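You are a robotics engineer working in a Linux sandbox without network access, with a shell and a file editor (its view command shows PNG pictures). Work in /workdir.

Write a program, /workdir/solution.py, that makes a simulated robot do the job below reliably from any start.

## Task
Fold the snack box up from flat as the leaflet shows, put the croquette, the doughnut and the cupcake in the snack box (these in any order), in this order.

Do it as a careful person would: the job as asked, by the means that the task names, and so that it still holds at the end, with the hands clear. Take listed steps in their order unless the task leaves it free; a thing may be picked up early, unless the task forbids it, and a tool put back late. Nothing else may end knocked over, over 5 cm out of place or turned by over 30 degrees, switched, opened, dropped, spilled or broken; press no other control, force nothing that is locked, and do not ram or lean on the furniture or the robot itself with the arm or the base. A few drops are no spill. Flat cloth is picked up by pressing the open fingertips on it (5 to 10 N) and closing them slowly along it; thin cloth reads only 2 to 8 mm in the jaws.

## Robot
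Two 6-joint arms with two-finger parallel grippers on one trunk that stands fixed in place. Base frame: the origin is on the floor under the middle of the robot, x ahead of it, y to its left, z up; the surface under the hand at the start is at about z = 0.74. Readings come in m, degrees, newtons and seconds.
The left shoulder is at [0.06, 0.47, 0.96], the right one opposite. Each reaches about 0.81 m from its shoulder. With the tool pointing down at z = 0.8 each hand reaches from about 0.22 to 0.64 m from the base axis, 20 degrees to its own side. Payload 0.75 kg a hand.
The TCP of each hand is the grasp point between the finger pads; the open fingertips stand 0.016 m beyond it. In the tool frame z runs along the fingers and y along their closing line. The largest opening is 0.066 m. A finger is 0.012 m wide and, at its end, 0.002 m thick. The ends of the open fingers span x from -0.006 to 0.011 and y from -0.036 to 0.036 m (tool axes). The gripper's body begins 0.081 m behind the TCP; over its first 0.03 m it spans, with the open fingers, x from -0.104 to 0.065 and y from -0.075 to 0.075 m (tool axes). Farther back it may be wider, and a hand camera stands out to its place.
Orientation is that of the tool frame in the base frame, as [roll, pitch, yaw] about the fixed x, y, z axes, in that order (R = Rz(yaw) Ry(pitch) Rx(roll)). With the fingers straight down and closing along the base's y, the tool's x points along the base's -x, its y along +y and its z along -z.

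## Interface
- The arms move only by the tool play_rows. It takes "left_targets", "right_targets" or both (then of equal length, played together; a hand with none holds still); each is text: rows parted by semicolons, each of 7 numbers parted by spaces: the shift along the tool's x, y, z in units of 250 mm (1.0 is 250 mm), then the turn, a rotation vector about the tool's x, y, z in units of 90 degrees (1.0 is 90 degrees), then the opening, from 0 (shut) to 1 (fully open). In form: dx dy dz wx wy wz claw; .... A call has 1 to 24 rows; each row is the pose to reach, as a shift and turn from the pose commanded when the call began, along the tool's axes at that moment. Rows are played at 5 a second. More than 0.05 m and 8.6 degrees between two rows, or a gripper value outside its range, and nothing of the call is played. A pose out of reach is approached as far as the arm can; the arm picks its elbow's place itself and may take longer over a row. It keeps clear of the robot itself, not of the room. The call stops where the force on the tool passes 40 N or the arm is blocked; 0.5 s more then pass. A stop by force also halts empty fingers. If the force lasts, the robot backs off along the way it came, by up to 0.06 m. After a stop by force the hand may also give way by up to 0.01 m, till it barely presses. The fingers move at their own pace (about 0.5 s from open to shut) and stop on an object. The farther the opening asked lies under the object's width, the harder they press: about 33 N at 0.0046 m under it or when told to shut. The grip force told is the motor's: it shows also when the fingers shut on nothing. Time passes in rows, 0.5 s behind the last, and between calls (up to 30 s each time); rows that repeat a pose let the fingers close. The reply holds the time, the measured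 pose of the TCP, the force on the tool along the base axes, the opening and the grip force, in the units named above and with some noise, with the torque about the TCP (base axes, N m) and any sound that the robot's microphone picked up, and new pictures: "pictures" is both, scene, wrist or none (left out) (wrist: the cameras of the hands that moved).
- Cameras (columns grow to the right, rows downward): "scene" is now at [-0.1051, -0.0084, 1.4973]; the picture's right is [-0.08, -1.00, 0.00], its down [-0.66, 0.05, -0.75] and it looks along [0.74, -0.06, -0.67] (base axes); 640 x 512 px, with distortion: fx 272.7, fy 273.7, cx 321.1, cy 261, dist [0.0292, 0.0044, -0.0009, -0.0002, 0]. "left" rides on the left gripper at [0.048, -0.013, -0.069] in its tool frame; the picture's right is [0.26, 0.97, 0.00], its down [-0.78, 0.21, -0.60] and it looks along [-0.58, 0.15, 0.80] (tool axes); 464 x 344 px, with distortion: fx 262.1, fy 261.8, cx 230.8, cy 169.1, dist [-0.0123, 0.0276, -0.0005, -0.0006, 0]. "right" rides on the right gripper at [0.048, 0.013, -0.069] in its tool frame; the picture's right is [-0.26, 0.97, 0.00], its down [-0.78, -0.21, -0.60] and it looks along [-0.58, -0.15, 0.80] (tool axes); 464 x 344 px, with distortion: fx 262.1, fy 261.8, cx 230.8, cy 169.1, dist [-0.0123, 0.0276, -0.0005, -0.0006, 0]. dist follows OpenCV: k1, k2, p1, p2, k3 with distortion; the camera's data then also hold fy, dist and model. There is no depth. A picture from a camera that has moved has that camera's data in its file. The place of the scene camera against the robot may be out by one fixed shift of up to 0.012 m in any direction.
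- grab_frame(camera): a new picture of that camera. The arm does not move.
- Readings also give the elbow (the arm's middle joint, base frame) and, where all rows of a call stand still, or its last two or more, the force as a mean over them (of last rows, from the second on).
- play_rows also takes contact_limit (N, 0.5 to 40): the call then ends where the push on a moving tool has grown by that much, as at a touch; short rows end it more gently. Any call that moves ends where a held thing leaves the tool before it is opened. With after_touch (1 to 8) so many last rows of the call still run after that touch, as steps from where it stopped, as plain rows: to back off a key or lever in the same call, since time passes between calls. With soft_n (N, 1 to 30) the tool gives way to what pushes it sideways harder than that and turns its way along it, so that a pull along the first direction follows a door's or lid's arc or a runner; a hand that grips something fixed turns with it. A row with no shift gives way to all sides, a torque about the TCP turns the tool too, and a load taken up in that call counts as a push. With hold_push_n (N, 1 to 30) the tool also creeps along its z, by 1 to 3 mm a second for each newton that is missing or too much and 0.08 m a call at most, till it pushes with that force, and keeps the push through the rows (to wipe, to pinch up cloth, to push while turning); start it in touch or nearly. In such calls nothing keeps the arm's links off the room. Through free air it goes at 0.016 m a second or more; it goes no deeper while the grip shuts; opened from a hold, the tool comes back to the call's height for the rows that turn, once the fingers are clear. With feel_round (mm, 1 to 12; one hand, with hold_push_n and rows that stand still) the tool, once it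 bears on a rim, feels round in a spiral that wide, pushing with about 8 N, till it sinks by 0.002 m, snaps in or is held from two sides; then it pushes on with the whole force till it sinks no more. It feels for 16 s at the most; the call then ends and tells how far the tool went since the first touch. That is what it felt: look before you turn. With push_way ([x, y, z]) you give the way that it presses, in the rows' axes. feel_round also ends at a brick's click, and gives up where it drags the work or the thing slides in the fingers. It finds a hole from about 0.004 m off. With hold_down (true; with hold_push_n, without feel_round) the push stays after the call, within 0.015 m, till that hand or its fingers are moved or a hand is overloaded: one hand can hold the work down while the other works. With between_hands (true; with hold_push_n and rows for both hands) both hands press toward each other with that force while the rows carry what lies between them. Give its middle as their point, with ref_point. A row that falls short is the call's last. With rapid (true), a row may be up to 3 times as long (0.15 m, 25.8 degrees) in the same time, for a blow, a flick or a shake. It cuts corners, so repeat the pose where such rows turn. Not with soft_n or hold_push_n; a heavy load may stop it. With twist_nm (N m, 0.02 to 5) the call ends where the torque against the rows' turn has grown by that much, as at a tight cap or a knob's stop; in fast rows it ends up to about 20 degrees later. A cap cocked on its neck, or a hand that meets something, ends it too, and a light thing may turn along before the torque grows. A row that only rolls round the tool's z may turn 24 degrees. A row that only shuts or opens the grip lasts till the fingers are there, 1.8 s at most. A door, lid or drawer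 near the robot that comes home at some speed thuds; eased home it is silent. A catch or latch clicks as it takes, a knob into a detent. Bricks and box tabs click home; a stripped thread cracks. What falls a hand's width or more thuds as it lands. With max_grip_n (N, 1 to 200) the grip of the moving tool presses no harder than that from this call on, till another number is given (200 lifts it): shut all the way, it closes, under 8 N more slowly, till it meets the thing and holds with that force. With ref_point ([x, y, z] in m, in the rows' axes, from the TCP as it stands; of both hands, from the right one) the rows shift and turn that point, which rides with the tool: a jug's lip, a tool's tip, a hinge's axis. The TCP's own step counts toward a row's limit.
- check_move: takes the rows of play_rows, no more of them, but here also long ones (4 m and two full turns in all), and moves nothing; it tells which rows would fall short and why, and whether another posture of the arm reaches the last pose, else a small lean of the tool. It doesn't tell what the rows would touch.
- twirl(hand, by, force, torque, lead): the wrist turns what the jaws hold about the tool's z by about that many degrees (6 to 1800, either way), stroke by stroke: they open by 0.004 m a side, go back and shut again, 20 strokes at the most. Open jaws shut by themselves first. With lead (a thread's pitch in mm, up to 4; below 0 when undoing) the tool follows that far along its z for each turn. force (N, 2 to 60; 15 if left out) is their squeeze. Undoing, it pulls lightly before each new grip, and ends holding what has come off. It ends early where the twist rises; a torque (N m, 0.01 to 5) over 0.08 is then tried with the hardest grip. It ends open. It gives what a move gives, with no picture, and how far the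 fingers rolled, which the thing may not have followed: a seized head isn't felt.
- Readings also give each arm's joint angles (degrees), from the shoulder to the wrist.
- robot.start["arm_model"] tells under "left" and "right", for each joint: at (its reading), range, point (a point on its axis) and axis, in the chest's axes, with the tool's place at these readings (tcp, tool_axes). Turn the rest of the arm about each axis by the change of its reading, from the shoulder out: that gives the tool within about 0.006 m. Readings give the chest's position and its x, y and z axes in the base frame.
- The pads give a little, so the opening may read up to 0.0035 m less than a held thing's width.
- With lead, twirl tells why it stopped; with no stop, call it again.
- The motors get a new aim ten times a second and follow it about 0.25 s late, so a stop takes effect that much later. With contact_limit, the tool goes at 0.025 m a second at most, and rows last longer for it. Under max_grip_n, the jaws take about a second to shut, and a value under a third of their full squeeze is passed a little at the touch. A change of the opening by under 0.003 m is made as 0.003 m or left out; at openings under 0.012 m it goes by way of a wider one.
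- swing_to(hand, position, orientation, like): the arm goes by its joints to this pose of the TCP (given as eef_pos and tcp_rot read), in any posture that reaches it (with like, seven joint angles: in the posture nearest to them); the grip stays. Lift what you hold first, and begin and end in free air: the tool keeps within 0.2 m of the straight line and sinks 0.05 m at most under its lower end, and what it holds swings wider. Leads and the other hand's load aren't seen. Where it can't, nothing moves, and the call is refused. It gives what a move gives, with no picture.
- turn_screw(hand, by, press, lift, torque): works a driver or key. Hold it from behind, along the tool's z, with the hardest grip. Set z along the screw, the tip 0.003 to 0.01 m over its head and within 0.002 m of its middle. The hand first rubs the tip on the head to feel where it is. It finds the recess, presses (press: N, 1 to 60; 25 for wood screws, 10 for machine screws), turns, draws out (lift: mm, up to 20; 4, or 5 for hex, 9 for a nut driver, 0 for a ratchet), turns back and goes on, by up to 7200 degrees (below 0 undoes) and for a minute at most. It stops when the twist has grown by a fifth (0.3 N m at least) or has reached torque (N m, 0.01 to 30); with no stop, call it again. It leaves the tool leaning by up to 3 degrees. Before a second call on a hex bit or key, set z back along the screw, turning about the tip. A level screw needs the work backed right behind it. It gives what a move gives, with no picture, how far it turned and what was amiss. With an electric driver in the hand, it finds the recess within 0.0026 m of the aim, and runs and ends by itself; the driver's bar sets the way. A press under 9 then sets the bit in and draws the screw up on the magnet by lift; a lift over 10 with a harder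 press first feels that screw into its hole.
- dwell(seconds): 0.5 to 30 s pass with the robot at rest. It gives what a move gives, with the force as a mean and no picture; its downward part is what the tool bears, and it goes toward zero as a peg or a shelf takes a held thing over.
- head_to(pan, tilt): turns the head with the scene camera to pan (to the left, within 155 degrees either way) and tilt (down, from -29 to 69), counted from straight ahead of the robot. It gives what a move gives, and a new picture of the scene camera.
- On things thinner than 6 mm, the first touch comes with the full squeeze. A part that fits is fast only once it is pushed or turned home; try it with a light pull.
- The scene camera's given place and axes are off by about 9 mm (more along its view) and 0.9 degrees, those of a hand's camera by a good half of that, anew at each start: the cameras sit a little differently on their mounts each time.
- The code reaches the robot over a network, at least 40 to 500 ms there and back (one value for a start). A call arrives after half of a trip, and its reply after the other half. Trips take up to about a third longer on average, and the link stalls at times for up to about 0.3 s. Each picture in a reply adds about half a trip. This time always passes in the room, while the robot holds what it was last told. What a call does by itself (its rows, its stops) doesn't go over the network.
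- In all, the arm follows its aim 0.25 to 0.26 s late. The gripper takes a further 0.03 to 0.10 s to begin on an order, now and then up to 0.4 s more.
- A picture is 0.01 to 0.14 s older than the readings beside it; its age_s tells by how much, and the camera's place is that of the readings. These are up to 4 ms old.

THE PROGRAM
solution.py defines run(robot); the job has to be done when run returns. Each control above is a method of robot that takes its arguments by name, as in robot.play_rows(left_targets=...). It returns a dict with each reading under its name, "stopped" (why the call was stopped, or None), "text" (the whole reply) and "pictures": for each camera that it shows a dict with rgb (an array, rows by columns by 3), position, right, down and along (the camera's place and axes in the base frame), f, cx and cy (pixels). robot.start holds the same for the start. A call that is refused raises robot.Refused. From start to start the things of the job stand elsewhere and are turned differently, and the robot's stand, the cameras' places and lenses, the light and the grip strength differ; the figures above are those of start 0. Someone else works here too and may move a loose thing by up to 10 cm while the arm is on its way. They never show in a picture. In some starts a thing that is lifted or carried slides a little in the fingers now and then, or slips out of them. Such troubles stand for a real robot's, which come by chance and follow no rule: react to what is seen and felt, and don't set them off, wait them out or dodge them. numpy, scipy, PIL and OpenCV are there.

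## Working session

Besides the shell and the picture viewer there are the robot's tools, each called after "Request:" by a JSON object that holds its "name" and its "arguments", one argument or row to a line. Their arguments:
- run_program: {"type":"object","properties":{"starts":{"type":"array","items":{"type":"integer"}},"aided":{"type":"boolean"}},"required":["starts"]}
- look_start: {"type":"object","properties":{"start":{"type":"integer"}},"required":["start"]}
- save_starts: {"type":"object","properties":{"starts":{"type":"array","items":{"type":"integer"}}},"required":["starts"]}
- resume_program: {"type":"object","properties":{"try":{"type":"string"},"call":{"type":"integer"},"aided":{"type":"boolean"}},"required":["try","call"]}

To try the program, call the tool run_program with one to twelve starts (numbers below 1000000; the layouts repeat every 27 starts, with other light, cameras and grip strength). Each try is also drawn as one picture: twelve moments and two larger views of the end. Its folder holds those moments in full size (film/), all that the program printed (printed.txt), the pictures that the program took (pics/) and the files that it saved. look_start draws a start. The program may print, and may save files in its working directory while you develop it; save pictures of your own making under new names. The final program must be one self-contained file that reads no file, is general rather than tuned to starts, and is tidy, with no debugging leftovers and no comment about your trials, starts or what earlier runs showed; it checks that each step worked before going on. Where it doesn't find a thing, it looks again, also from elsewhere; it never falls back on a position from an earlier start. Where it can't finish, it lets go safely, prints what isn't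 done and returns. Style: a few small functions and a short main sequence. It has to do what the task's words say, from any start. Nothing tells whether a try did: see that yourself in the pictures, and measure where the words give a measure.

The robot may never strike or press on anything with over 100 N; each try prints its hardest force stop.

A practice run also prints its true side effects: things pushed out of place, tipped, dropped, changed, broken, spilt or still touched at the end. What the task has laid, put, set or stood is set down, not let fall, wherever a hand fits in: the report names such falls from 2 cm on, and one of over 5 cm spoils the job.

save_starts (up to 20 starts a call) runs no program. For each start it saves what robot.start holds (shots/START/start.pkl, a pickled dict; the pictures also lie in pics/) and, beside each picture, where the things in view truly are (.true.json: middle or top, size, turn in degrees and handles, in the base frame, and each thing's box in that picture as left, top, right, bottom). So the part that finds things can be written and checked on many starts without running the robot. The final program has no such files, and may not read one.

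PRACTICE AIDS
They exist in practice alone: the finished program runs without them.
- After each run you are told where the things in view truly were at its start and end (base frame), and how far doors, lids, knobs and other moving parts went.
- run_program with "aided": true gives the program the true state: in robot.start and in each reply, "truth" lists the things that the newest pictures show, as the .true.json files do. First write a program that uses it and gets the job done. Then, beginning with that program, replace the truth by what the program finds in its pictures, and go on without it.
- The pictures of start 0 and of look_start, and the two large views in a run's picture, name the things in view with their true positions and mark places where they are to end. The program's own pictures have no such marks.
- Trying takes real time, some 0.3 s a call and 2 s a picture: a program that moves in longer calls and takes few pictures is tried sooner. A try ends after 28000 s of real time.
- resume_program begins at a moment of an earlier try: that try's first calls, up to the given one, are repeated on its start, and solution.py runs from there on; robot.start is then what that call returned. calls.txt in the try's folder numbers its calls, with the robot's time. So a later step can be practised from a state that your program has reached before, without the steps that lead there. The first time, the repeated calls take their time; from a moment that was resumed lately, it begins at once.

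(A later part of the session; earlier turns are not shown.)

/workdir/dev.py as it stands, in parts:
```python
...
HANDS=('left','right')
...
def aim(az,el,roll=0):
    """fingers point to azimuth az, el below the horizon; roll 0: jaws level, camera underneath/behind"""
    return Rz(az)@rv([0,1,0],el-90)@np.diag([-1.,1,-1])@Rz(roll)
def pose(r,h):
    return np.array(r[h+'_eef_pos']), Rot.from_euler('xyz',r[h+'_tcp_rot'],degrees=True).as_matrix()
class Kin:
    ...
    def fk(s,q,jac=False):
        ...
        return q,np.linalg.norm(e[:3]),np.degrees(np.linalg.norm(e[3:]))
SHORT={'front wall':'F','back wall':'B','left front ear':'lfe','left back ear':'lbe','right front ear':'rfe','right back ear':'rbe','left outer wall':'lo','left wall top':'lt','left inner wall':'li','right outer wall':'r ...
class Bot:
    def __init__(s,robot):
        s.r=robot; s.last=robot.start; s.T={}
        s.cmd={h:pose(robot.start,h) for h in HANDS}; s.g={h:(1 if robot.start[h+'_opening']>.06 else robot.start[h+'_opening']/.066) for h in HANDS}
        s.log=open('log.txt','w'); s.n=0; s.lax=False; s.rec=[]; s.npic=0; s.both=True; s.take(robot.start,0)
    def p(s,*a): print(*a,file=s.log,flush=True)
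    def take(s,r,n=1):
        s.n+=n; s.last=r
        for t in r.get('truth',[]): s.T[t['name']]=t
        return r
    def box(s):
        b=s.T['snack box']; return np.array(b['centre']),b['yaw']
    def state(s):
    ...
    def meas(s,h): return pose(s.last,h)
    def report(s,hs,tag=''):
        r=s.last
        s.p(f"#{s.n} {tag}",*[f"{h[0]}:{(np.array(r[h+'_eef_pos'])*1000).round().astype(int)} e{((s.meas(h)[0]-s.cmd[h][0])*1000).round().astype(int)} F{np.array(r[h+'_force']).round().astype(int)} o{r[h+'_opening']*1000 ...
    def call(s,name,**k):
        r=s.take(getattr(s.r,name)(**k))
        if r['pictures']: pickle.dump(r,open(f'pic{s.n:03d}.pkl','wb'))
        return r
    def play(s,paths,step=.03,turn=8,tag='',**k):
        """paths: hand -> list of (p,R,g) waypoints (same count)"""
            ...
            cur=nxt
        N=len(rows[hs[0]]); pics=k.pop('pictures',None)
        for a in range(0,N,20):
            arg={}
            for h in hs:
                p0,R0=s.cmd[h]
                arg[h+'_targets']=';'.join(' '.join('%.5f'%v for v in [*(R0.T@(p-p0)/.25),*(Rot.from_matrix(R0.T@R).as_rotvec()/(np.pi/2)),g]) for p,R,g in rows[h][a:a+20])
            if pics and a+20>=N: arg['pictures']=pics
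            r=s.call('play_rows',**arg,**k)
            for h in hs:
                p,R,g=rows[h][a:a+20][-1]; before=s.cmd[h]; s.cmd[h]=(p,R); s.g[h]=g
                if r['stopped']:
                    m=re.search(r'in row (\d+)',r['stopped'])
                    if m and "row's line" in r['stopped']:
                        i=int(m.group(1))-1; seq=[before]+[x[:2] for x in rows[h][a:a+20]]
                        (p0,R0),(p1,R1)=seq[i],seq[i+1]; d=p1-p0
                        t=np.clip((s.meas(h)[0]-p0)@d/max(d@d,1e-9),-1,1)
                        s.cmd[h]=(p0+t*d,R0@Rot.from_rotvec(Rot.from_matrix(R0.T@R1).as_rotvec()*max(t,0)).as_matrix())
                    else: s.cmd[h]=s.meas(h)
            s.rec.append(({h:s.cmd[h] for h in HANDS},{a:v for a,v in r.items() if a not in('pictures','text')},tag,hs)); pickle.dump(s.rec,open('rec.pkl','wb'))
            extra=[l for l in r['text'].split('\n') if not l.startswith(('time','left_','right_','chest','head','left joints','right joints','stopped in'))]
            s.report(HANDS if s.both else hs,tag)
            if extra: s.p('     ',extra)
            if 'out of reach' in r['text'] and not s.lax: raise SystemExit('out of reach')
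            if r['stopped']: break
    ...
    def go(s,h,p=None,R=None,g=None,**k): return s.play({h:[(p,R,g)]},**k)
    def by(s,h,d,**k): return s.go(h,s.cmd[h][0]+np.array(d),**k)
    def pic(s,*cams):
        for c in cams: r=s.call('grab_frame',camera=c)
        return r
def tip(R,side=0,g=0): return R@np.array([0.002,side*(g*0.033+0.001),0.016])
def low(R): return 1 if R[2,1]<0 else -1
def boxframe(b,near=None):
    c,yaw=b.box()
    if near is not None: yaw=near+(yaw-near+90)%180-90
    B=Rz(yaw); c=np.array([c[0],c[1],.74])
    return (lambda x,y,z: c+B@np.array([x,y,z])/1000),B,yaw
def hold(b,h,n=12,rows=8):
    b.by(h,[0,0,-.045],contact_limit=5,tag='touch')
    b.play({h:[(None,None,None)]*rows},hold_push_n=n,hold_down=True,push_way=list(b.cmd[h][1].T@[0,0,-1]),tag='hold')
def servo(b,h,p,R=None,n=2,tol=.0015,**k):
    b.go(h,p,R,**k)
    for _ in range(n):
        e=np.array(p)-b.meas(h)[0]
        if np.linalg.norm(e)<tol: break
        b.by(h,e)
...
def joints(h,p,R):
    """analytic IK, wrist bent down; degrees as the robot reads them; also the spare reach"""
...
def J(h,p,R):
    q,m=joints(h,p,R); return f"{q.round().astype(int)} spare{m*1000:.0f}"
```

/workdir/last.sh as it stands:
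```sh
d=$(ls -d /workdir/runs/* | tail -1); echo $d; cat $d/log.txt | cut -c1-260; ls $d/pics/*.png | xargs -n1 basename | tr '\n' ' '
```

```bash
cd /workdir; ./last.sh
```

```text
/workdir/runs/013_start14
#1  l:[250 349 981] e[ 0 -1  1] F[ 2 -1  1] o66 r:[ 333 -252  953] e[ 3 -2  3] F[0 1 2] o0 | box[0.412, 0.004, 0.741] y-131 t0  
#3  r:[430 -37 778] e[ 1 -7 -4] F[-3 -3  2] o0 | box[0.412, 0.004, 0.741] y-131 t0  
#4 touch r:[431 -33 750] e[ 3 -4  0] F[3 2 1] o0 | box[0.413, 0.006, 0.741] y-131 t0  stopped in row 2 (right hand): touch
#5 hold r:[437 -27 749] e[ 9  3 -1] F[-7 -8 20] o0 | box[0.419, 0.012, 0.741] y-131 t0  
#6  l:[341  84 832] e[0 1 3] F[-2  3  0] o66 | box[0.419, 0.013, 0.741] y-131 t0  
#7  l:[343  79 796] e[ 3 -4  7] F[0 0 1] o66 | box[0.419, 0.013, 0.741] y-131 t0  
#8 touch l:[343  80 769] e[ 2 -3  0] F[ 0 -1  1] o66 | box[0.419, 0.013, 0.741] y-131 t0  stopped in row 2 (left hand): touch
#9 slide l:[344  77 771] e[-2 -1  2] F[-2  3  1] o66 | box[0.419, 0.013, 0.741] y-131 t0  
#10 slide l:[348  74 769] e[-3  0  0] F[-4  5  1] o66 | box[0.419, 0.013, 0.741] y-131 t0  
#11 slide l:[348  72 769] e[-8  3  0] F[-10  12   7] o66 | box[0.42, 0.013, 0.741] y-131 t0  
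#12 up l:[348  72 769] e[-6  1 -6] F[-4  4  0] o66 | box[0.421, 0.013, 0.741] y-131 t0  
#13 up l:[348  72 770] e[-10   4 -11] F[-6  5 -2] o66 | box[0.421, 0.013, 0.741] y-131 t0 F2 
#14 up l:[348  71 772] e[-13   6 -15] F[-6  5 -3] o66 | box[0.421, 0.013, 0.741] y-131 t0 F4 
#15 up l:[349  70 774] e[-15   7 -19] F[-6  6 -4] o66 | box[0.421, 0.013, 0.741] y-131 t0 F6 
#16 up l:[361  63 788] e[ -5   2 -11] F[-1  0 -2] o66 | box[0.421, 0.013, 0.741] y-131 t0  
#17 up l:[365  59 794] e[ -5   2 -11] F[-1  0 -2] o66 | box[0.421, 0.013, 0.741] y-131 t0  
#20 in l:[372  52 804] e[-3 -1 -1] F[-2  2  0] o66 | box[0.421, 0.013, 0.741] y-131 t0  
#21 in l:[379  46 806] e[-3 -1  1] F[-2  3  0] o66 | box[0.421, 0.013, 0.741] y-131 t0  
#22 in l:[386  40 806] e[-2 -2  1] F[-3  3  0] o66 | box[0.421, 0.013, 0.741] y-131 t0  
#23 in l:[391  35 805] e[-2 -1  0] F[-4  3  0] o66 | box[0.421, 0.013, 0.741] y-131 t0  
#24 in l:[397  30 806] e[-2 -2  1] F[-2  3  0] o66 | box[0.422, 0.013, 0.741] y-131 t0  
#25 in l:[403  25 806] e[-3 -2  1] F[-3  3  1] o66 | box[0.422, 0.013, 0.741] y-131 t0  
#26 in l:[409  20 805] e[-3 -1  0] F[-2  3  1] o66 | box[0.422, 0.013, 0.741] y-131 t0  
#27 in l:[415  15 806] e[-3 -1  1] F[-2  3  0] o66 | box[0.422, 0.013, 0.741] y-131 t0  
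#28 in l:[418  10 803] e[-6 -1 -2] F[-7  7  2] o65 | box[0.422, 0.014, 0.741] y-131 t0  
#29  l:[403  31 796] e[  2   1 -10] F[ 4 -4 -2] o66 | box[0.422, 0.014, 0.741] y-131 t0  
#30  l:[402  32 796] e[ 0  2 -9] F[ 2 -2 -2] o66 r:[440 -25 749] e[12  5 -1] F[-4 -5 18] o0 | box[0.422, 0.014, 0.741] y-131 t0  
000_left.png 000_right.png 000_scene.png 002_scene.png 003_right.png 007_left.png 010_left.png 010_scene.png 021_left.png 022_scene.png 037_left.png 038_scene.png 
```

```bash
cd /workdir
cat > solution.py <<'E'
import sys; sys.path.insert(0,'/workdir')
from dev import *
def ang(b,n='front wall'): return b.T['snack box '+n]['now']
def run(robot):
    b=Bot(robot); b.both=True
    b.play({'left':[([.25,.35,.98],aim(-50,70),1)],'right':[([.33,-.25,.95],aim(60,60),0)]})
    b.pic('scene')
    W,B,yaw=boxframe(b,-135)
    R=aim(100,45,90)
    b.go('right',W(10,25,30)-tip(R),R); hold(b,'right',25)
    W,B,yaw=boxframe(b,-135)
    R=aim(yaw+90,70,-90); side=low(R)
    b.go('left',W(0,-125,60)-tip(R,side,1),R)
    b.go('left',W(0,-125,20)-tip(R,side,1),R)
    b.by('left',[0,0,-.035],contact_limit=5,tag=f'touch')
    n=B@[0,1,0]
    b.by('left',n*.02,tag='slide',step=.01)
    k=dict(hold_push_n=14,hold_down=True,push_way=list(R.T@n))
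    b.play({'left':[(None,None,None)]*8},tag='push',**k)
    z0=b.meas('left')[0][2]
    for i in range(6):
        b.by('left',[0,0,.012],tag=f'up',step=.003,**k)
        if b.meas('left')[0][2]>z0+.028: break
    b.by('left',-n*.05,tag='off')
    b.cmd['left']=(b.meas('left')[0],R)
    W,B,yaw=boxframe(b,-135)
    b.both=False
    servo(b,'left',W(0,-130,5)-tip(R,side,1))
    servo(b,'left',W(0,-110,5)-tip(R,side,1))
    for y,z in [(-100,18),(-85,28),(-70,32),(-60,32),(-52,32),(-44,30),(-38,28)]:
        servo(b,'left',W(0,y,z)-tip(R,side,1),n=1,tol=.003,tag=f'{y}')
    b.pic('left','scene')
    b.by('left',B@[0,-.04,.0])
    b.call('dwell',seconds=10); b.report(HANDS)
    b.pic('left','scene')
E
```

```text
(no output)
```

Request:
{"name": "run_program", "arguments": {
  "starts": [14],
  "aided": true
}}

```text
start 14: the program ran to its end; ended at 55 s after 39 calls; force stops 0; side effects: snack box is still touched; picture: runs/014_start14/film.png
truly, at the start (base frame, m): snack box middle [0.412, 0.004, 0.741], turned -131.0 degrees; croquette middle [0.527, -0.312, 0.759], turned -81.0 degrees; snack box inside top [0.415, 0.001, 0.743], turned -131.0 degrees; doughnut middle [0.443, -0.325, 0.756], turned -81.0 degrees; cupcake middle [0.356, -0.339, 0.763], turned -81.0 degrees; snack box right front ear middle [0.263, -0.031, 0.741], turned to 0.0 degrees (shut 90.0, open 0.0); snack box front wall middle [0.344, 0.063, 0.741], turned to 0.0 degrees (shut 90.0, open 0.0); snack box right outer wall middle [0.331, -0.088, 0.741], turned to 0.0 degrees (shut 90.0, open 0.0); snack box right wall top middle [0.313, -0.109, 0.741], turned to 0.0 degrees (shut 90.0, open 0.0); cake tray middle [0.443, -0.325, 0.746], turned -81.0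 degrees; snack box right inner wall middle [0.295, -0.129, 0.741], turned to 0.0 degrees (shut 90.0, open 0.0); snack box left front ear middle [0.427, 0.156, 0.741], turned to 0.0 degrees (shut 90.0, open 0.0); snack box right back ear middle [0.397, -0.149, 0.741], turned to 0.0 degrees (shut 90.0, open 0.0); snack box back wall middle [0.48, -0.056, 0.741], turned to 0.0 degrees (shut 90.0, open 0.0); snack box left outer wall middle [0.493, 0.095, 0.741], turned to 0.0 degrees (shut 90.0, open 0.0); snack box left wall top middle [0.511, 0.116, 0.741], turned to 0.0 degrees (shut 90.0, open 0.0)
truly, at the end (base frame, m): snack box middle [0.42, 0.003, 0.741], turned -130.0 degrees; croquette middle [0.527, -0.312, 0.759], turned -81.0 degrees; snack box inside top [0.423, 0.0, 0.743], turned -130.0 degrees; doughnut middle [0.443, -0.325, 0.756], turned -81.0 degrees; cupcake middle [0.356, -0.339, 0.763], turned -81.0 degrees; snack box back wall middle [0.489, -0.056, 0.742], turned to 0.1 degrees (shut 90.0, open 0.0); snack box front wall middle [0.35, 0.061, 0.741], turned to -0.0 degrees (shut 90.0, open 0.0); snack box left outer wall middle [0.498, 0.097, 0.742], turned to 0.6 degrees (shut 90.0, open 0.0); snack box left back ear middle [0.568, 0.041, 0.742], turned to 0.0 degrees (shut 90.0, open 0.0); snack box right front ear middle [0.271, -0.035, 0.742], turned to 0.1 degrees (shut 90.0, open 0.0); snack box right outer wall middle [0.341, -0.091, 0.742], turned to 0.0 degrees (shut 90.0, open 0.0); snack box right back ear middle [0.408, -0.15, 0.742], turned to 0.1 degrees (shut 90.0, open 0.0); snack box left front ear middle [0.431, 0.155, 0.742], turned to 0.1 degrees (shut 90.0, open 0.0); snack box right wall top middle [0.323, -0.112,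 0.742], turned to -0.0 degrees (shut 90.0, open 0.0); snack box left wall top middle [0.516, 0.118, 0.742], turned to -0.0 degrees (shut 90.0, open 0.0); snack box right inner wall middle [0.306, -0.133, 0.742], turned to -0.0 degrees (shut 90.0, open 0.0)
truly, parts that move: snack box right front ear turns from 90 (shut) to 0 (open) degrees: 0 at the start, 0 to 0.1 on the way, 0.1 at the end; snack box front wall turns from 90 (shut) to 0 (open) degrees: 0 at the start, 0 to 8 on the way, -0 at the end; snack box right outer wall turns from 90 (shut) to 0 (open) degrees: 0 at the start, 0 to 0.1 on the way, 0 at the end; snack box right wall top turns from 90 (shut) to 0 (open) degrees: 0 at the start, 0 to 0 on the way, -0 at the end; snack box right inner wall turns from 90 (shut) to 0 (open) degrees: 0 at the start, 0 to 0 on the way, -0 at the end; snack box left front ear turns from 90 (shut) to 0 (open) degrees: 0 at the start, 0 to 0.1 on the way, 0.1 at the end; snack box right back ear turns from 90 (shut) to 0 (open) degrees: 0 at the start, 0 to 0.1 on the way, 0.1 at the end; snack box back wall turns from 90 (shut) to 0 (open) degrees: 0 at the start, 0 to 0.1 on the way, 0.1 at the end
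```

```bash
cd /workdir; ./last.sh
```

```text
/workdir/runs/014_start14
#1  l:[249 348 980] e[-1 -2  1] F[ 1 -2  1] o66 r:[ 332 -252  953] e[ 3 -2  3] F[0 1 2] o0 | box[0.412, 0.004, 0.741] y-131 t0  
#3  l:[249 349 980] e[-1 -1  0] F[ 1 -1  1] o66 r:[430 -38 778] e[ 2 -7 -3] F[-4 -3  2] o0 | box[0.412, 0.004, 0.741] y-131 t0  
#4 touch l:[249 349 980] e[-1 -1  0] F[0 1 0] o66 r:[433 -33 748] e[ 4 -2  0] F[3 3 1] o0 | box[0.412, 0.004, 0.741] y-131 t0  stopped in row 2 (right hand): touch
#5 hold l:[249 349 980] e[-1 -1  0] F[-1  0  0] o66 r:[440 -24 747] e[11  7 -1] F[-6 -7 22] o0 | box[0.412, 0.004, 0.741] y-131 t0  
#6  l:[340  73 830] e[1 3 3] F[-1  3  1] o66 r:[440 -23 746] e[12  8 -2] F[-7 -8 26] o0 | box[0.412, 0.004, 0.741] y-131 t0  
#7  l:[344  68 794] e[ 5 -2  7] F[1 0 2] o66 r:[440 -23 746] e[12  8 -2] F[-8 -9 25] o0 | box[0.412, 0.004, 0.741] y-131 t0  
#8 touch l:[344  68 767] e[ 5 -2  0] F[0 2 4] o66 r:[441 -23 746] e[12  8 -2] F[-8 -9 26] o0 | box[0.412, 0.004, 0.741] y-131 t0  stopped in row 2 (left hand): touch
#9 slide l:[346  63 767] e[-8  6  0] F[-14  18  16] o66 r:[443 -24 746] e[15  7 -2] F[-3 -6 25] o0 | box[0.415, 0.003, 0.741] y-131 t0  
#10 push l:[347  62 767] e[-7  5  0] F[-12  17  15] o66 r:[444 -24 746] e[16  7 -2] F[-5 -9 25] o0 | box[0.415, 0.003, 0.741] y-131 t0  
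#11 up l:[347  62 768] e[ -7   5 -12] F[-8 10  0] o66 r:[444 -24 746] e[16  7 -2] F[-6 -8 25] o0 | box[0.416, 0.003, 0.741] y-131 t0 F1 
#12 up l:[350  58 775] e[ -4   1 -16] F[-13  11   0] o66 r:[448 -25 746] e[20  6 -2] F[-2 -6 23] o0 | box[0.419, 0.002, 0.741] y-130 t0 F8 lo1 
#13 up l:[388  28 805] e[ 33 -29   2] F[-3  3  1] o66 r:[448 -25 746] e[20  6 -2] F[-7 -9 27] o0 | box[0.419, 0.002, 0.741] y-130 t0 lo1 
#14 off l:[355  60 797] e[ 39 -30  -6] F[ 2 -4 -1] o66 r:[448 -24 746] e[20  6 -2] F[-6 -9 27] o0 | box[0.419, 0.002, 0.741] y-130 t0 lo1 
#15  l:[344  67 782] e[ 3 -3 11] F[ 0 -1  1] o66 | box[0.419, 0.002, 0.741] y-130 t0 lo1 
#16  l:[341  69 773] e[ 4 -3 12] F[ 0 -1  2] o66 | box[0.419, 0.002, 0.741] y-130 t0 lo1 
#17  l:[341  70 771] e[ 4 -3 12] F[ 2 -1  1] o66 | box[0.419, 0.002, 0.741] y-130 t0 lo1 
#18  l:[353  57 780] e[-3  0  8] F[-2  3  1] o66 | box[0.419, 0.002, 0.741] y-130 t0 lo1 
#19  l:[355  57 772] e[-4  0  8] F[-1  2  1] o66 | box[0.419, 0.002, 0.741] y-130 t0 lo1 
#20 -100 l:[358  54 780] e[-6  3 -5] F[ 0 -1 -3] o66 | box[0.419, 0.002, 0.741] y-130 t0 lo1 
#21  l:[364  50 788] e[-6  2 -1] F[-1  2 -1] o66 | box[0.419, 0.002, 0.741] y-130 t0 lo1 
#22 -85 l:[370  42 798] e[-5  1  3] F[-2  3 -1] o66 | box[0.419, 0.002, 0.741] y-130 t0 lo1 
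#23  l:[377  39 800] e[-3  0  9] F[-3  3  1] o66 | box[0.419, 0.002, 0.741] y-130 t0 lo1 
#24 -70 l:[383  31 807] e[-3 -1  8] F[-2  3  1] o66 | box[0.419, 0.002, 0.741] y-130 t0 lo1 
#25  l:[386  32 799] e[-4  1  8] F[-2  3  2] o66 | box[0.419, 0.002, 0.741] y-130 t0 lo1 
#26 -60 l:[391  25 807] e[-3  1  8] F[-3  3  1] o66 | box[0.419, 0.002, 0.741] y-130 t0 lo1 
#27  l:[394  25 798] e[-4  1  8] F[-2  4  1] o66 | box[0.419, 0.002, 0.741] y-130 t0 lo1 
#28 -52 l:[397  20 806] e[-3  1  7] F[-3  4  0] o66 | box[0.419, 0.002, 0.741] y-130 t0 lo1 
#29  l:[399  20 799] e[-4  1  8] F[-3  3  2] o66 | box[0.419, 0.002, 0.741] y-130 t0 lo1 
#30 -44 l:[403  14 804] e[-4  0  7] F[-3  3 -1] o66 | box[0.419, 0.002, 0.741] y-130 t0 lo1 
#31  l:[406  14 797] e[-4  0  8] F[-3  4  1] o66 | box[0.419, 0.002, 0.741] y-130 t0 lo1 
#32 -38 l:[408  12 802] e[-3  1  7] F[-3  3  0] o66 | box[0.419, 0.002, 0.741] y-130 t0 lo1 
#33  l:[410  10 795] e[-4  0  8] F[-3  3  1] o66 | box[0.419, 0.002, 0.741] y-130 t0 lo1 
#36  l:[384  36 786] e[ 0  1 -2] F[ 2 -3 -1] o66 | box[0.419, 0.002, 0.741] y-130 t0 lo1 
#37  l:[383  37 786] e[-1  2 -1] F[ 2 -3 -1] o66 r:[448 -24 746] e[20  7 -2] F[-4 -6 26] o0 | box[0.42, 0.003, 0.741] y-130 t0 lo1 
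000_left.png 000_right.png 000_scene.png 002_scene.png 041_left.png 042_scene.png 046_left.png 047_scene.png 
```

```bash
cd /workdir; cat > fitk.py <<'E'
from dev import *
import sys
d=pickle.load(open('shots/14/start.pkl','rb'))
K={h:Kin(d['arm_model'][h]) for h in HANDS}
h='left'
DQ=[];TAU=[]
for run in sys.argv[1:]:
  for cmd,r,tag,hs in pickle.load(open(run+'/rec.pkl','rb')):
    if tag=='push': break
    if h not in hs or r['stopped']: continue
    q=np.array(r[h+'_joint angles'])[K[h].i]
    p,R,J,_=K[h].fk(q,True); pm,Rm=pose(r,h)
    e=np.r_[cmd[h][0]-pm,Rot.from_matrix(cmd[h][1]@Rm.T).as_rotvec()]
    dq=np.linalg.solve(J,e); tau=-J.T@np.r_[r[h+'_force'],r[h+'_wrist_torque']]
    DQ.append(dq);TAU.append(tau)
DQ=np.degrees(DQ);TAU=np.array(TAU)
import cv2
im=np.full((330,1500,3),255,np.uint8)
for k,j in enumerate([0,1,2,3,4]):
    x0=150+300*k; cv2.line(im,(x0,0),(x0,330),(200,200,200)); cv2.line(im,(0,130),(1500,130),(200,200,200))
    for t in range(-6,4): cv2.line(im,(x0-3,130-t*30),(x0+3,130-t*30),(0,0,0))
    for t in range(-2,3): cv2.line(im,(x0+t*60,127),(x0+t*60,133),(0,0,0))
    for a,t in zip(DQ[:,j],TAU[:,j]): cv2.circle(im,(int(x0+a*60),int(130-t*30)),2,(0,0,255),-1)
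cv2.imwrite('v/b.png',im)
E
python3 fitk.py runs/011_start14 runs/013_start14 runs/014_start14
```

```text
(no output)
```

View /workdir/v/b.png

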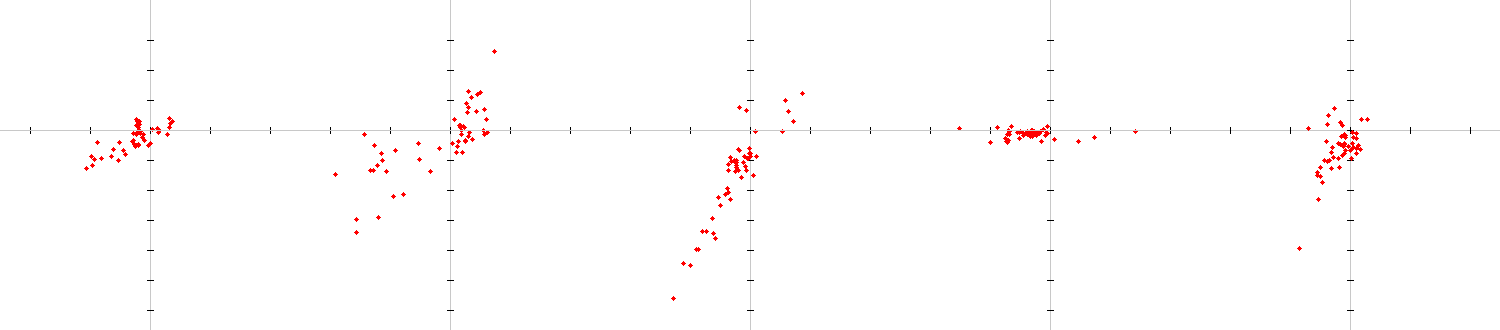

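```bash
cd /workdir
python3 - <<'E'
s=open('dev.py').read()
s=s.replace("t=np.clip((s.meas(h)[0]-p0)@d/max(d@d,1e-9),-1,1)","t=np.clip((s.meas(h)[0]-off[h]-p0)@d/max(d@d,1e-9),-2,1)")
s=s.replace("            r=s.call('play_rows',**arg,**k)","            off={h:s.meas(h)[0]-s.cmd[h][0] for h in hs}\n            r=s.call('play_rows',**arg,**k)")
s=s.replace("        s.log=open(","        s.K={h:Kin(robot.start['arm_model'][h] if 'arm_model' in robot.start else pickle.load(open('/workdir/shots/14/start.pkl','rb'))['arm_model'][h]) for h in HANDS}\n        s.log=open(")
s+='''
def comp(b,h):
    J=b.K[h].fk(np.array(b.last[h+'_joint angles'])[b.K[h].i],True)[2][:3]
    return J@np.diag(1/np.array([50,265,227,78,200,10.]))@J.T
'''
open('dev.py','w').write(s)
E
cat > solution.py <<'E'
import sys; sys.path.insert(0,'/workdir')
from dev import *
def ang(b,n='front wall'): return b.T['snack box '+n]['now']
def run(robot):
    b=Bot(robot); b.both=False
    b.play({'left':[([.25,.35,.98],aim(-50,70),1)],'right':[([.33,-.25,.95],aim(60,60),0)]})
    b.pic('scene')
    W,B,yaw=boxframe(b,-135)
    R=aim(100,55,90)
    b.go('right',W(10,25,30)-tip(R),R); hold(b,'right',25)
    for el,az,N,step in [(70,0,15,.012),(45,10,15,.012),(45,10,15,.003),(35,20,15,.012),(85,0,15,.012)]:
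        W,B,yaw=boxframe(b,-135)
        R=aim(yaw+90-az,el,-90); side=low(R)
        b.go('left',W(0,-135,60)-tip(R,side,1),R)
        b.go('left',W(0,-125,20)-tip(R,side,1),R)
        b.by('left',[0,0,-.035],contact_limit=5,tag=f'touch el{el}')
        n=B@[0,1,0]; up=np.array([0,0,1.]); C=comp(b,'left')
        p0=b.meas('left')[0]
        b.by('left',n*.012+up*.003,tag='slide',step=.01)
        p0=b.meas('left')[0]
        b.go('left',p0+C@(N*n-2*up),tag='load',step=.01)
        p0=b.meas('left')[0]
        path=[]
        for th in np.radians([5,10,20,30,40,45]):
            a=n*np.cos(th)-up*np.sin(th); t=n*np.sin(th)+up*np.cos(th)
            path.append((p0+.048*(n-a)+C@(N*a+t*min(4,th*12)+3*t),None,None))
        b.play({'left':path},step=step,tag='lift')
        b.by('left',-n*.04,tag='off')
        if ang(b)>8: break
    b.pic('left','scene')
E
```

```text
(no output)
```

Request:
{"name": "run_program", "arguments": {
  "starts": [14],
  "aided": true
}}

```text
start 14: the program crashed; ended at 3 s after 2 calls; force stops 0; side effects: none; picture: runs/015_start14/film.png
truly, at the start (base frame, m): snack box middle [0.412, 0.004, 0.741], turned -131.0 degrees; croquette middle [0.527, -0.312, 0.759], turned -81.0 degrees; snack box inside top [0.415, 0.001, 0.743], turned -131.0 degrees; doughnut middle [0.443, -0.325, 0.756], turned -81.0 degrees; cupcake middle [0.356, -0.339, 0.763], turned -81.0 degrees; snack box right front ear middle [0.263, -0.031, 0.741], turned to 0.0 degrees (shut 90.0, open 0.0); snack box front wall middle [0.344, 0.063, 0.741], turned to 0.0 degrees (shut 90.0, open 0.0); snack box right outer wall middle [0.331, -0.088, 0.741], turned to 0.0 degrees (shut 90.0, open 0.0); snack box right wall top middle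 [0.313, -0.109, 0.741], turned to 0.0 degrees (shut 90.0, open 0.0); cake tray middle [0.443, -0.325, 0.746], turned -81.0 degrees; snack box right inner wall middle [0.295, -0.129, 0.741], turned to 0.0 degrees (shut 90.0, open 0.0); snack box left front ear middle [0.427, 0.156, 0.741], turned to 0.0 degrees (shut 90.0, open 0.0); snack box right back ear middle [0.397, -0.149, 0.741], turned to 0.0 degrees (shut 90.0, open 0.0); snack box back wall middle [0.48, -0.056, 0.741], turned to 0.0 degrees (shut 90.0, open 0.0); snack box left outer wall middle [0.493, 0.095, 0.741], turned to 0.0 degrees (shut 90.0, open 0.0); snack box left wall top middle [0.511, 0.116, 0.741], turned to 0.0 degrees (shut 90.0, open 0.0)
truly, at the end (base frame, m): snack box middle [0.412, 0.004, 0.741], turned -131.0 degrees; croquette middle [0.527, -0.312, 0.759], turned -81.0 degrees; snack box inside top [0.415, 0.001, 0.743], turned -131.0 degrees; doughnut middle [0.443, -0.325, 0.756], turned -81.0 degrees; cupcake middle [0.356, -0.339, 0.763], turned -81.0 degrees; snack box right back ear middle [0.397, -0.149, 0.741], turned to 0.0 degrees (shut 90.0, open 0.0); cake tray middle [0.443, -0.325, 0.746], turned -81.0 degrees; snack box right inner wall middle [0.295, -0.129, 0.741], turned to 0.0 degrees (shut 90.0, open 0.0); snack box right wall top middle [0.313, -0.109, 0.741], turned to 0.0 degrees (shut 90.0, open 0.0); snack box right outer wall middle [0.331, -0.088, 0.741], turned to 0.0 degrees (shut 90.0, open 0.0); snack box right front ear middle [0.263, -0.031, 0.741], turned to 0.0 degrees (shut 90.0, open 0.0); snack box back wall middle [0.48, -0.056, 0.741], turned to 0.0 degrees (shut 90.0, open 0.0); snack box left front ear middle [0.427, 0.156, 0.741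], turned to 0.0 degrees (shut 90.0, open 0.0); snack box front wall middle [0.344, 0.063, 0.741], turned to 0.0 degrees (shut 90.0, open 0.0); snack box left wall top middle [0.511, 0.116, 0.741], turned to 0.0 degrees (shut 90.0, open 0.0); snack box left inner wall middle [0.528, 0.136, 0.741], turned to 0.0 degrees (shut 90.0, open 0.0)
truly, parts that move: snack box right front ear turns from 90 (shut) to 0 (open) degrees: 0 at the start, 0 to 0 on the way, 0 at the end; snack box front wall turns from 90 (shut) to 0 (open) degrees: 0 at the start, 0 to 0 on the way, 0 at the end; snack box right outer wall turns from 90 (shut) to 0 (open) degrees: 0 at the start, 0 to 0 on the way, 0 at the end; snack box right wall top turns from 90 (shut) to 0 (open) degrees: 0 at the start, 0 to 0 on the way, 0 at the end; snack box right inner wall turns from 90 (shut) to 0 (open) degrees: 0 at the start, 0 to 0 on the way, 0 at the end; snack box left front ear turns from 90 (shut) to 0 (open) degrees: 0 at the start, 0 to 0 on the way, 0 at the end; snack box right back ear turns from 90 (shut) to 0 (open) degrees: 0 at the start, 0 to 0 on the way, 0 at the end; snack box back wall turns from 90 (shut) to 0 (open) degrees: 0 at the start, 0 to 0 on the way, 0 at the end
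Traceback (most recent call last):
  File "solution.py", line 10, in run
    b.go('right',W(10,25,30)-tip(R),R); hold(b,'right',25)
    ~~~~^^^^^^^^^^^^^^^^^^^^^^^^^^^^^^
  File "/workdir/dev.py", line 109, in go
    def go(s,h,p=None,R=None,g=None,**k): return s.play({h:[(p,R,g)]},**k)
                                                 ~~~~~~^^^^^^^^^^^^^^^^^^^
  File "/workdir/dev.py", line 90, in play
    off={h:s.meas(h)[0]-s.cmd[h][0] for h in hs}
           ~~~~~~^^^
  File "/workdir/dev.py", line 61, in meas
    def meas(s,h): return pose(s.last,h)
                          ~~~~^^^^^^^^^^
  File "/workdir/dev.py", line 18, in pose
    return np.array(r[h+'_eef_pos']), Rot.from_euler('xyz',r[h+'_tcp_rot'],degrees=True).as_matrix()
                    ~^^^^^^^^^^^^^^
KeyError: 'right_eef_pos'
```

```bash
cd /workdir; ./last.sh
```

```text
/workdir/runs/015_start14
#1  l:[249 348 980] e[-1 -2  1] F[ 1 -2  1] o66 r:[ 332 -252  953] e[ 3 -2  3] F[0 1 2] o0 | box[0.412, 0.004, 0.741] y-131 t0  
000_left.png 000_right.png 000_scene.png 002_scene.png 
```

```bash
cd /workdir
sed -i 's/s.n+=n; s.last=r$/s.n+=n; s.last={**s.last,**r}/' dev.py
cat > fake.py <<'E'
import sys,os,runpy,copy
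sys.path.insert(0,'/workdir')
from dev import *
class Fake:
    class Refused(Exception): pass
    def __init__(s,n):
        s.start=pickle.load(open(f'/workdir/shots/{n}/start.pkl','rb'))
        T={}
        for c in ['scene','left','right']:
            for t in json.load(open(f'/workdir/shots/{n}/pics/000_{c}.true.json'))['things']: T[t['name']]=t
        s.start['truth']=list(T.values()); s.P={h:pose(s.start,h) for h in HANDS}; s.g={h:1 for h in HANDS}; s.n=0; s.warn=set()
    def reply(s,stopped=None):
        r={k:v for k,v in s.start.items() if k!='arm_model'}; r['stopped']=stopped; r['text']='time'; r['pictures']={}; s.n+=1
        for h in HANDS:
            p,R=s.P[h]; r[h+'_eef_pos']=list(p); r[h+'_tcp_rot']=list(Rot.from_matrix(R).as_euler('xyz',degrees=True)); r[h+'_opening']=s.g[h]*.066
            r[h+'_joint angles']=list(np.insert(joints(h,p,R)[0],2,0))
        return r
    def play_rows(s,left_targets=None,right_targets=None,contact_limit=None,**k):
        stopped=None
        for h,t in (('left',left_targets),('right',right_targets)):
            if not t: continue
            p0,R0=s.P[h]; rows=np.array([r.split() for r in t.split(';')],float); assert len(rows)<=24
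            for i,r in enumerate(rows):
                p,R=p0+R0@r[:3]*.25,R0@Rot.from_rotvec(r[3:6]*np.pi/2).as_matrix(); s.g[h]=r[6]
                z=(p+tip(R,low(R),r[6]))[2]
                if z<.741: 
                    p=p+[0,0,.741-z]
                    if contact_limit: stopped=f"stopped in row {i+1} row's line"
                s.P[h]=(p,R); q,m=joints(h,p,R)
                if (m<.005 or q[4]<10 or q[4]>122 or abs(q[5])>172 or q[1]>69 or abs(q[3])>150) and (s.n,h) not in s.warn: s.warn.add((s.n,h)); print('call',s.n+1,h,J(h,p,R))
                if stopped: break
        return s.reply(stopped)
    def swing_to(s,hand,position,orientation,like=None):
        s.P[hand]=(np.array(position),Rot.from_euler('xyz',orientation,degrees=True).as_matrix()); return s.reply()
    def __getattr__(s,n): return lambda **k: s.reply()
os.makedirs('/tmp/fake',exist_ok=True); os.chdir('/tmp/fake')
runpy.run_path('/workdir/solution.py')['run'](Fake(int(sys.argv[1]))); print('fake ok')
E
python3 fake.py 14
```

```text
call 13 left [  57   20  121  -83    5 -180] spare256
call 14 left [  58   23  125 -159   14 -105] spare276
call 15 left [  58   30  124 -165   19  -99] spare269
call 16 left [  57   31  122 -166   19  -99] spare264
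call 17 left [  56   31  120 -167   16  -99] spare254
call 18 left [  53   30  117 -172   12  -96] spare242
call 19 left [  52   24  118 -175    7  -94] spare244
call 20 left [  55   21  124 -163   10 -104] spare272
call 21 left [  58   23  125 -159   14 -105] spare276
call 22 left [  58   30  124 -165   19  -99] spare269
call 23 left [  57   31  122 -166   19  -99] spare264
call 24 left [  56   31  120 -167   16  -99] spare254
call 25 left [  54   30  118 -171   14  -97] spare245
call 26 left [  51   27  113 -178    5  -92] spare224
call 27 left [  52   24  118 -175    7  -94] spare244
call 28 left [ 53  21 128 173  19 -85] spare288
call 29 left [ 53  25 131 168  32 -84] spare303
call 30 left [ 53  33 129 169  37 -86] spare293
call 31 left [ 53  33 128 169  36 -86] spare287
call 32 left [ 52  33 126 166  34 -84] spare278
call 33 left [ 49  32 123 160  31 -80] spare266
call 34 left [ 47  26 124 153  26 -74] spare270
call 35 left [ 49  22 125 153  16 -69] spare275
fake ok
```

```bash
cd /workdir; sed -i 's/\[(70,0,15,.012),.*\]:/[(70,0,15,.012),(85,0,15,.012),(45,40,15,.012),(45,40,15,.003),(35,45,15,.012)]:/' solution.py; python3 fake.py 14
```

```text
fake ok
```

Request:
{"name": "run_program", "arguments": {
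  "starts": [14],
  "aided": true
}}

```text
start 14: the program ran to its end; ended at 64 s after 42 calls; force stops 0; side effects: snack box is still touched; picture: runs/016_start14/film.png
truly, at the start (base frame, m): snack box middle [0.412, 0.004, 0.741], turned -131.0 degrees; croquette middle [0.527, -0.312, 0.759], turned -81.0 degrees; snack box inside top [0.415, 0.001, 0.743], turned -131.0 degrees; doughnut middle [0.443, -0.325, 0.756], turned -81.0 degrees; cupcake middle [0.356, -0.339, 0.763], turned -81.0 degrees; snack box right front ear middle [0.263, -0.031, 0.741], turned to 0.0 degrees (shut 90.0, open 0.0); snack box front wall middle [0.344, 0.063, 0.741], turned to 0.0 degrees (shut 90.0, open 0.0); snack box right outer wall middle [0.331, -0.088, 0.741], turned to 0.0 degrees (shut 90.0, open 0.0); snack box right wall top middle [0.313, -0.109, 0.741], turned to 0.0 degrees (shut 90.0, open 0.0); cake tray middle [0.443, -0.325, 0.746], turned -81.0 degrees; snack box right inner wall middle [0.295, -0.129, 0.741], turned to 0.0 degrees (shut 90.0, open 0.0); snack box left front ear middle [0.427, 0.156, 0.741], turned to 0.0 degrees (shut 90.0, open 0.0); snack box right back ear middle [0.397, -0.149, 0.741], turned to 0.0 degrees (shut 90.0, open 0.0); snack box back wall middle [0.48, -0.056, 0.741], turned to 0.0 degrees (shut 90.0, open 0.0); snack box left outer wall middle [0.493, 0.095, 0.741], turned to 0.0 degrees (shut 90.0, open 0.0); snack box left wall top middle [0.511, 0.116, 0.741], turned to 0.0 degrees (shut 90.0, open 0.0)
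truly, at the end (base frame, m): snack box middle [0.422, 0.018, 0.741], turned -131.0 degrees; croquette middle [0.527, -0.312, 0.759], turned -81.0 degrees; snack box inside top [0.425, 0.015, 0.743], turned -131.0 degrees; doughnut middle [0.443, -0.325, 0.756], turned -81.0 degrees; cupcake middle [0.356, -0.339, 0.763], turned -81.0 degrees; snack box back wall middle [0.491, -0.042, 0.742], turned to 0.2 degrees (shut 90.0, open 0.0); snack box front wall middle [0.354, 0.077, 0.741], turned to -0.0 degrees (shut 90.0, open 0.0); snack box right outer wall middle [0.342, -0.075, 0.742], turned to 0.2 degrees (shut 90.0, open 0.0); snack box right back ear middle [0.408, -0.135, 0.742], turned to 0.0 degrees (shut 90.0, open 0.0); snack box right wall top middle [0.324, -0.095, 0.742], turned to -0.0 degrees (shut 90.0, open 0.0); snack box left outer wall middle [0.503, 0.11, 0.742], turned to 0.1 degrees (shut 90.0, open 0.0); snack box left back ear middle [0.571, 0.052, 0.742], turned to 0.0 degrees (shut 90.0, open 0.0); snack box left front ear middle [0.437, 0.17, 0.742], turned to 0.0 degrees (shut 90.0, open 0.0); snack box right front ear middle [0.273, -0.017, 0.742], turned to 0.0 degrees (shut 90.0, open 0.0); snack box right inner wall middle [0.306, -0.116, 0.742], turned to -0.0 degrees (shut 90.0, open 0.0); snack box left wall top middle [0.521, 0.13, 0.742], turned to -0.0 degrees (shut 90.0, open 0.0)
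truly, parts that move: snack box right front ear turns from 90 (shut) to 0 (open) degrees: 0 at the start, 0 to 0 on the way, 0 at the end; snack box front wall turns from 90 (shut) to 0 (open) degrees: 0 at the start, 0 to 0 on the way, -0 at the end; snack box right outer wall turns from 90 (shut) to 0 (open) degrees: 0 at the start, 0 to 0.2 on the way, 0.2 at the end; snack box right wall top turns from 90 (shut) to 0 (open) degrees: 0 at the start, 0 to 0 on the way, -0 at the end; snack box right inner wall turns from 90 (shut) to 0 (open) degrees: 0 at the start, 0 to 0 on the way, -0 at the end; snack box left front ear turns from 90 (shut) to 0 (open) degrees: 0 at the start, 0 to 0 on the way, 0 at the end; snack box right back ear turns from 90 (shut) to 0 (open) degrees: 0 at the start, 0 to 0 on the way, 0 at the end; snack box back wall turns from 90 (shut) to 0 (open) degrees: 0 at the start, 0 to 0.2 on the way, 0.2 at the end
```

```bash
cd /workdir; ./last.sh
```

```text
/workdir/runs/016_start14
#1  l:[249 348 980] e[-1 -2  1] F[ 1 -2  1] o66 r:[ 332 -252  953] e[ 3 -2  3] F[0 1 2] o0 | box[0.412, 0.004, 0.741] y-131 t0  
#3  r:[430 -36 779] e[ 2 -7 -4] F[-4 -3  2] o0 | box[0.412, 0.004, 0.741] y-131 t0  
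#4 touch r:[431 -33 751] e[ 3 -5 -4] F[1 2 1] o0 | box[0.413, 0.006, 0.741] y-131 t0  stopped in row 2 (right hand): touch
#5 hold r:[438 -26 750] e[10  3 -5] F[-7 -8 22] o0 | box[0.419, 0.014, 0.741] y-131 t0  
#6  l:[340  89 830] e[1 2 3] F[-1  3  0] o66 | box[0.42, 0.015, 0.741] y-131 t0  
#7  l:[345  81 789] e[-1  0  3] F[-1  3  2] o66 | box[0.42, 0.015, 0.741] y-131 t0  
#8 touch el70 l:[346  80 767] e[0 0 3] F[-2  3  6] o66 | box[0.42, 0.015, 0.741] y-131 t0  stopped in row 2 (left hand): touch
#9 slide l:[354  71 771] e[-1 -1  4] F[-1  2  1] o66 | box[0.42, 0.015, 0.741] y-131 t0  
#10 load l:[372  68 784] e[-2 -1  3] F[-2  2  1] o66 | box[0.421, 0.015, 0.741] y-131 t0  
#11 lift l:[398  61 816] e[-4  1 -9] F[-2  1 -3] o66 | box[0.421, 0.015, 0.741] y-131 t0  
#12 off l:[374  86 821] e[ 3  0 -4] F[ 3 -2 -1] o66 | box[0.421, 0.015, 0.741] y-131 t0  
#13  l:[347  85 823] e[2 2 4] F[-2  2  1] o66 | box[0.421, 0.015, 0.741] y-131 t0  
#14  l:[351  78 784] e[-1  1  5] F[-2  4  1] o66 | box[0.421, 0.015, 0.741] y-131 t0  
#15 touch el85 l:[352  77 761] e[0 0 5] F[0 1 3] o66 | box[0.421, 0.016, 0.741] y-131 t0  stopped in row 2 (left hand): touch
#16 slide l:[360  68 766] e[-2 -2  8] F[-2  2  1] o66 | box[0.421, 0.016, 0.741] y-131 t0  
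#17 load l:[380  65 783] e[-1 -1  7] F[-2  3  1] o66 | box[0.421, 0.016, 0.741] y-131 t0  
#18 lift l:[409  56 828] e[-1 -1  6] F[-3  3 -1] o66 | box[0.421, 0.016, 0.741] y-131 t0  
#19 off l:[383  83 821] e[ 3 -1 -2] F[ 3 -3 -1] o66 | box[0.421, 0.016, 0.741] y-131 t0  
#20  l:[324  89 837] e[ 1 -3  2] F[ 2 -3  0] o66 | box[0.421, 0.016, 0.741] y-131 t0  
#21  l:[328  85 802] e[-3 -1  7] F[-2  2  2] o66 | box[0.421, 0.016, 0.741] y-131 t0  
#22 touch el45 l:[331  83 781] e[ 0 -2  7] F[ 0 -1  1] o66 | box[0.421, 0.016, 0.741] y-131 t0  stopped in row 2 (left hand): touch
#23 slide l:[338  76 786] e[-1 -2  9] F[-3  2  1] o66 | box[0.421, 0.016, 0.741] y-131 t0  
#24 load l:[356  78 793] e[-4  0 -3] F[ 0  0 -3] o66 | box[0.421, 0.016, 0.741] y-131 t0  
#25 lift l:[384  72 829] e[-4  0 -4] F[ 0  1 -2] o66 | box[0.421, 0.016, 0.741] y-131 t0  
#26 off l:[358  94 835] e[ 1 -4  2] F[ 3 -2 -1] o66 | box[0.422, 0.017, 0.741] y-131 t0  
#27  l:[327  92 838] e[ 3 -2  3] F[ 2 -2 -1] o66 | box[0.422, 0.017, 0.741] y-131 t0  
#28  l:[332  87 804] e[1 0 8] F[-2  2  2] o66 | box[0.422, 0.017, 0.741] y-131 t0  
#29 touch el45 l:[334  86 781] e[2 0 8] F[ 0 -2  1] o66 | box[0.422, 0.017, 0.741] y-131 t0  stopped in row 2 (left hand): touch
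#30 slide l:[341  78 786] e[ 0 -1 10] F[-2  2  3] o66 | box[0.422, 0.017, 0.741] y-131 t0  
#31 load l:[358  80 794] e[-5  1 -2] F[ 0 -1 -2] o66 | box[0.422, 0.017, 0.741] y-131 t0  
#32 lift l:[385  74 830] e[-4  0 -3] F[-1  0 -2] o66 | box[0.422, 0.017, 0.741] y-131 t0  
#33 off l:[360  96 836] e[ 0 -4  3] F[ 2 -3 -2] o66 | box[0.422, 0.017, 0.741] y-131 t0  
#34  l:[324  96 841] e[ 1 -3  4] F[ 2 -2 -2] o66 | box[0.422, 0.017, 0.741] y-131 t0  
#35  l:[329  92 807] e[-2 -1 10] F[-2  1  2] o66 | box[0.422, 0.017, 0.741] y-131 t0  
#36 touch el35 l:[330  91 784] e[ 0 -2 10] F[-2  3  3] o66 | box[0.422, 0.017, 0.741] y-131 t0  stopped in row 2 (left hand): touch
#37 slide l:[340  83 789] e[ 1 -2 12] F[-2  2  2] o66 | box[0.422, 0.017, 0.741] y-131 t0  
#38 load l:[357  84 799] e[-5 -1  1] F[-1  0 -3] o66 | box[0.422, 0.017, 0.741] y-131 t0  
#39 lift l:[385  79 837] e[-4  0 -1] F[ 0  0 -2] o66 | box[0.422, 0.017, 0.741] y-131 t0  
#40 off l:[360 101 843] e[ 1 -4  5] F[ 3 -1 -2] o66 | box[0.422, 0.018, 0.741] y-131 t0  
000_left.png 000_right.png 000_scene.png 002_scene.png 051_left.png 052_scene.png 
```

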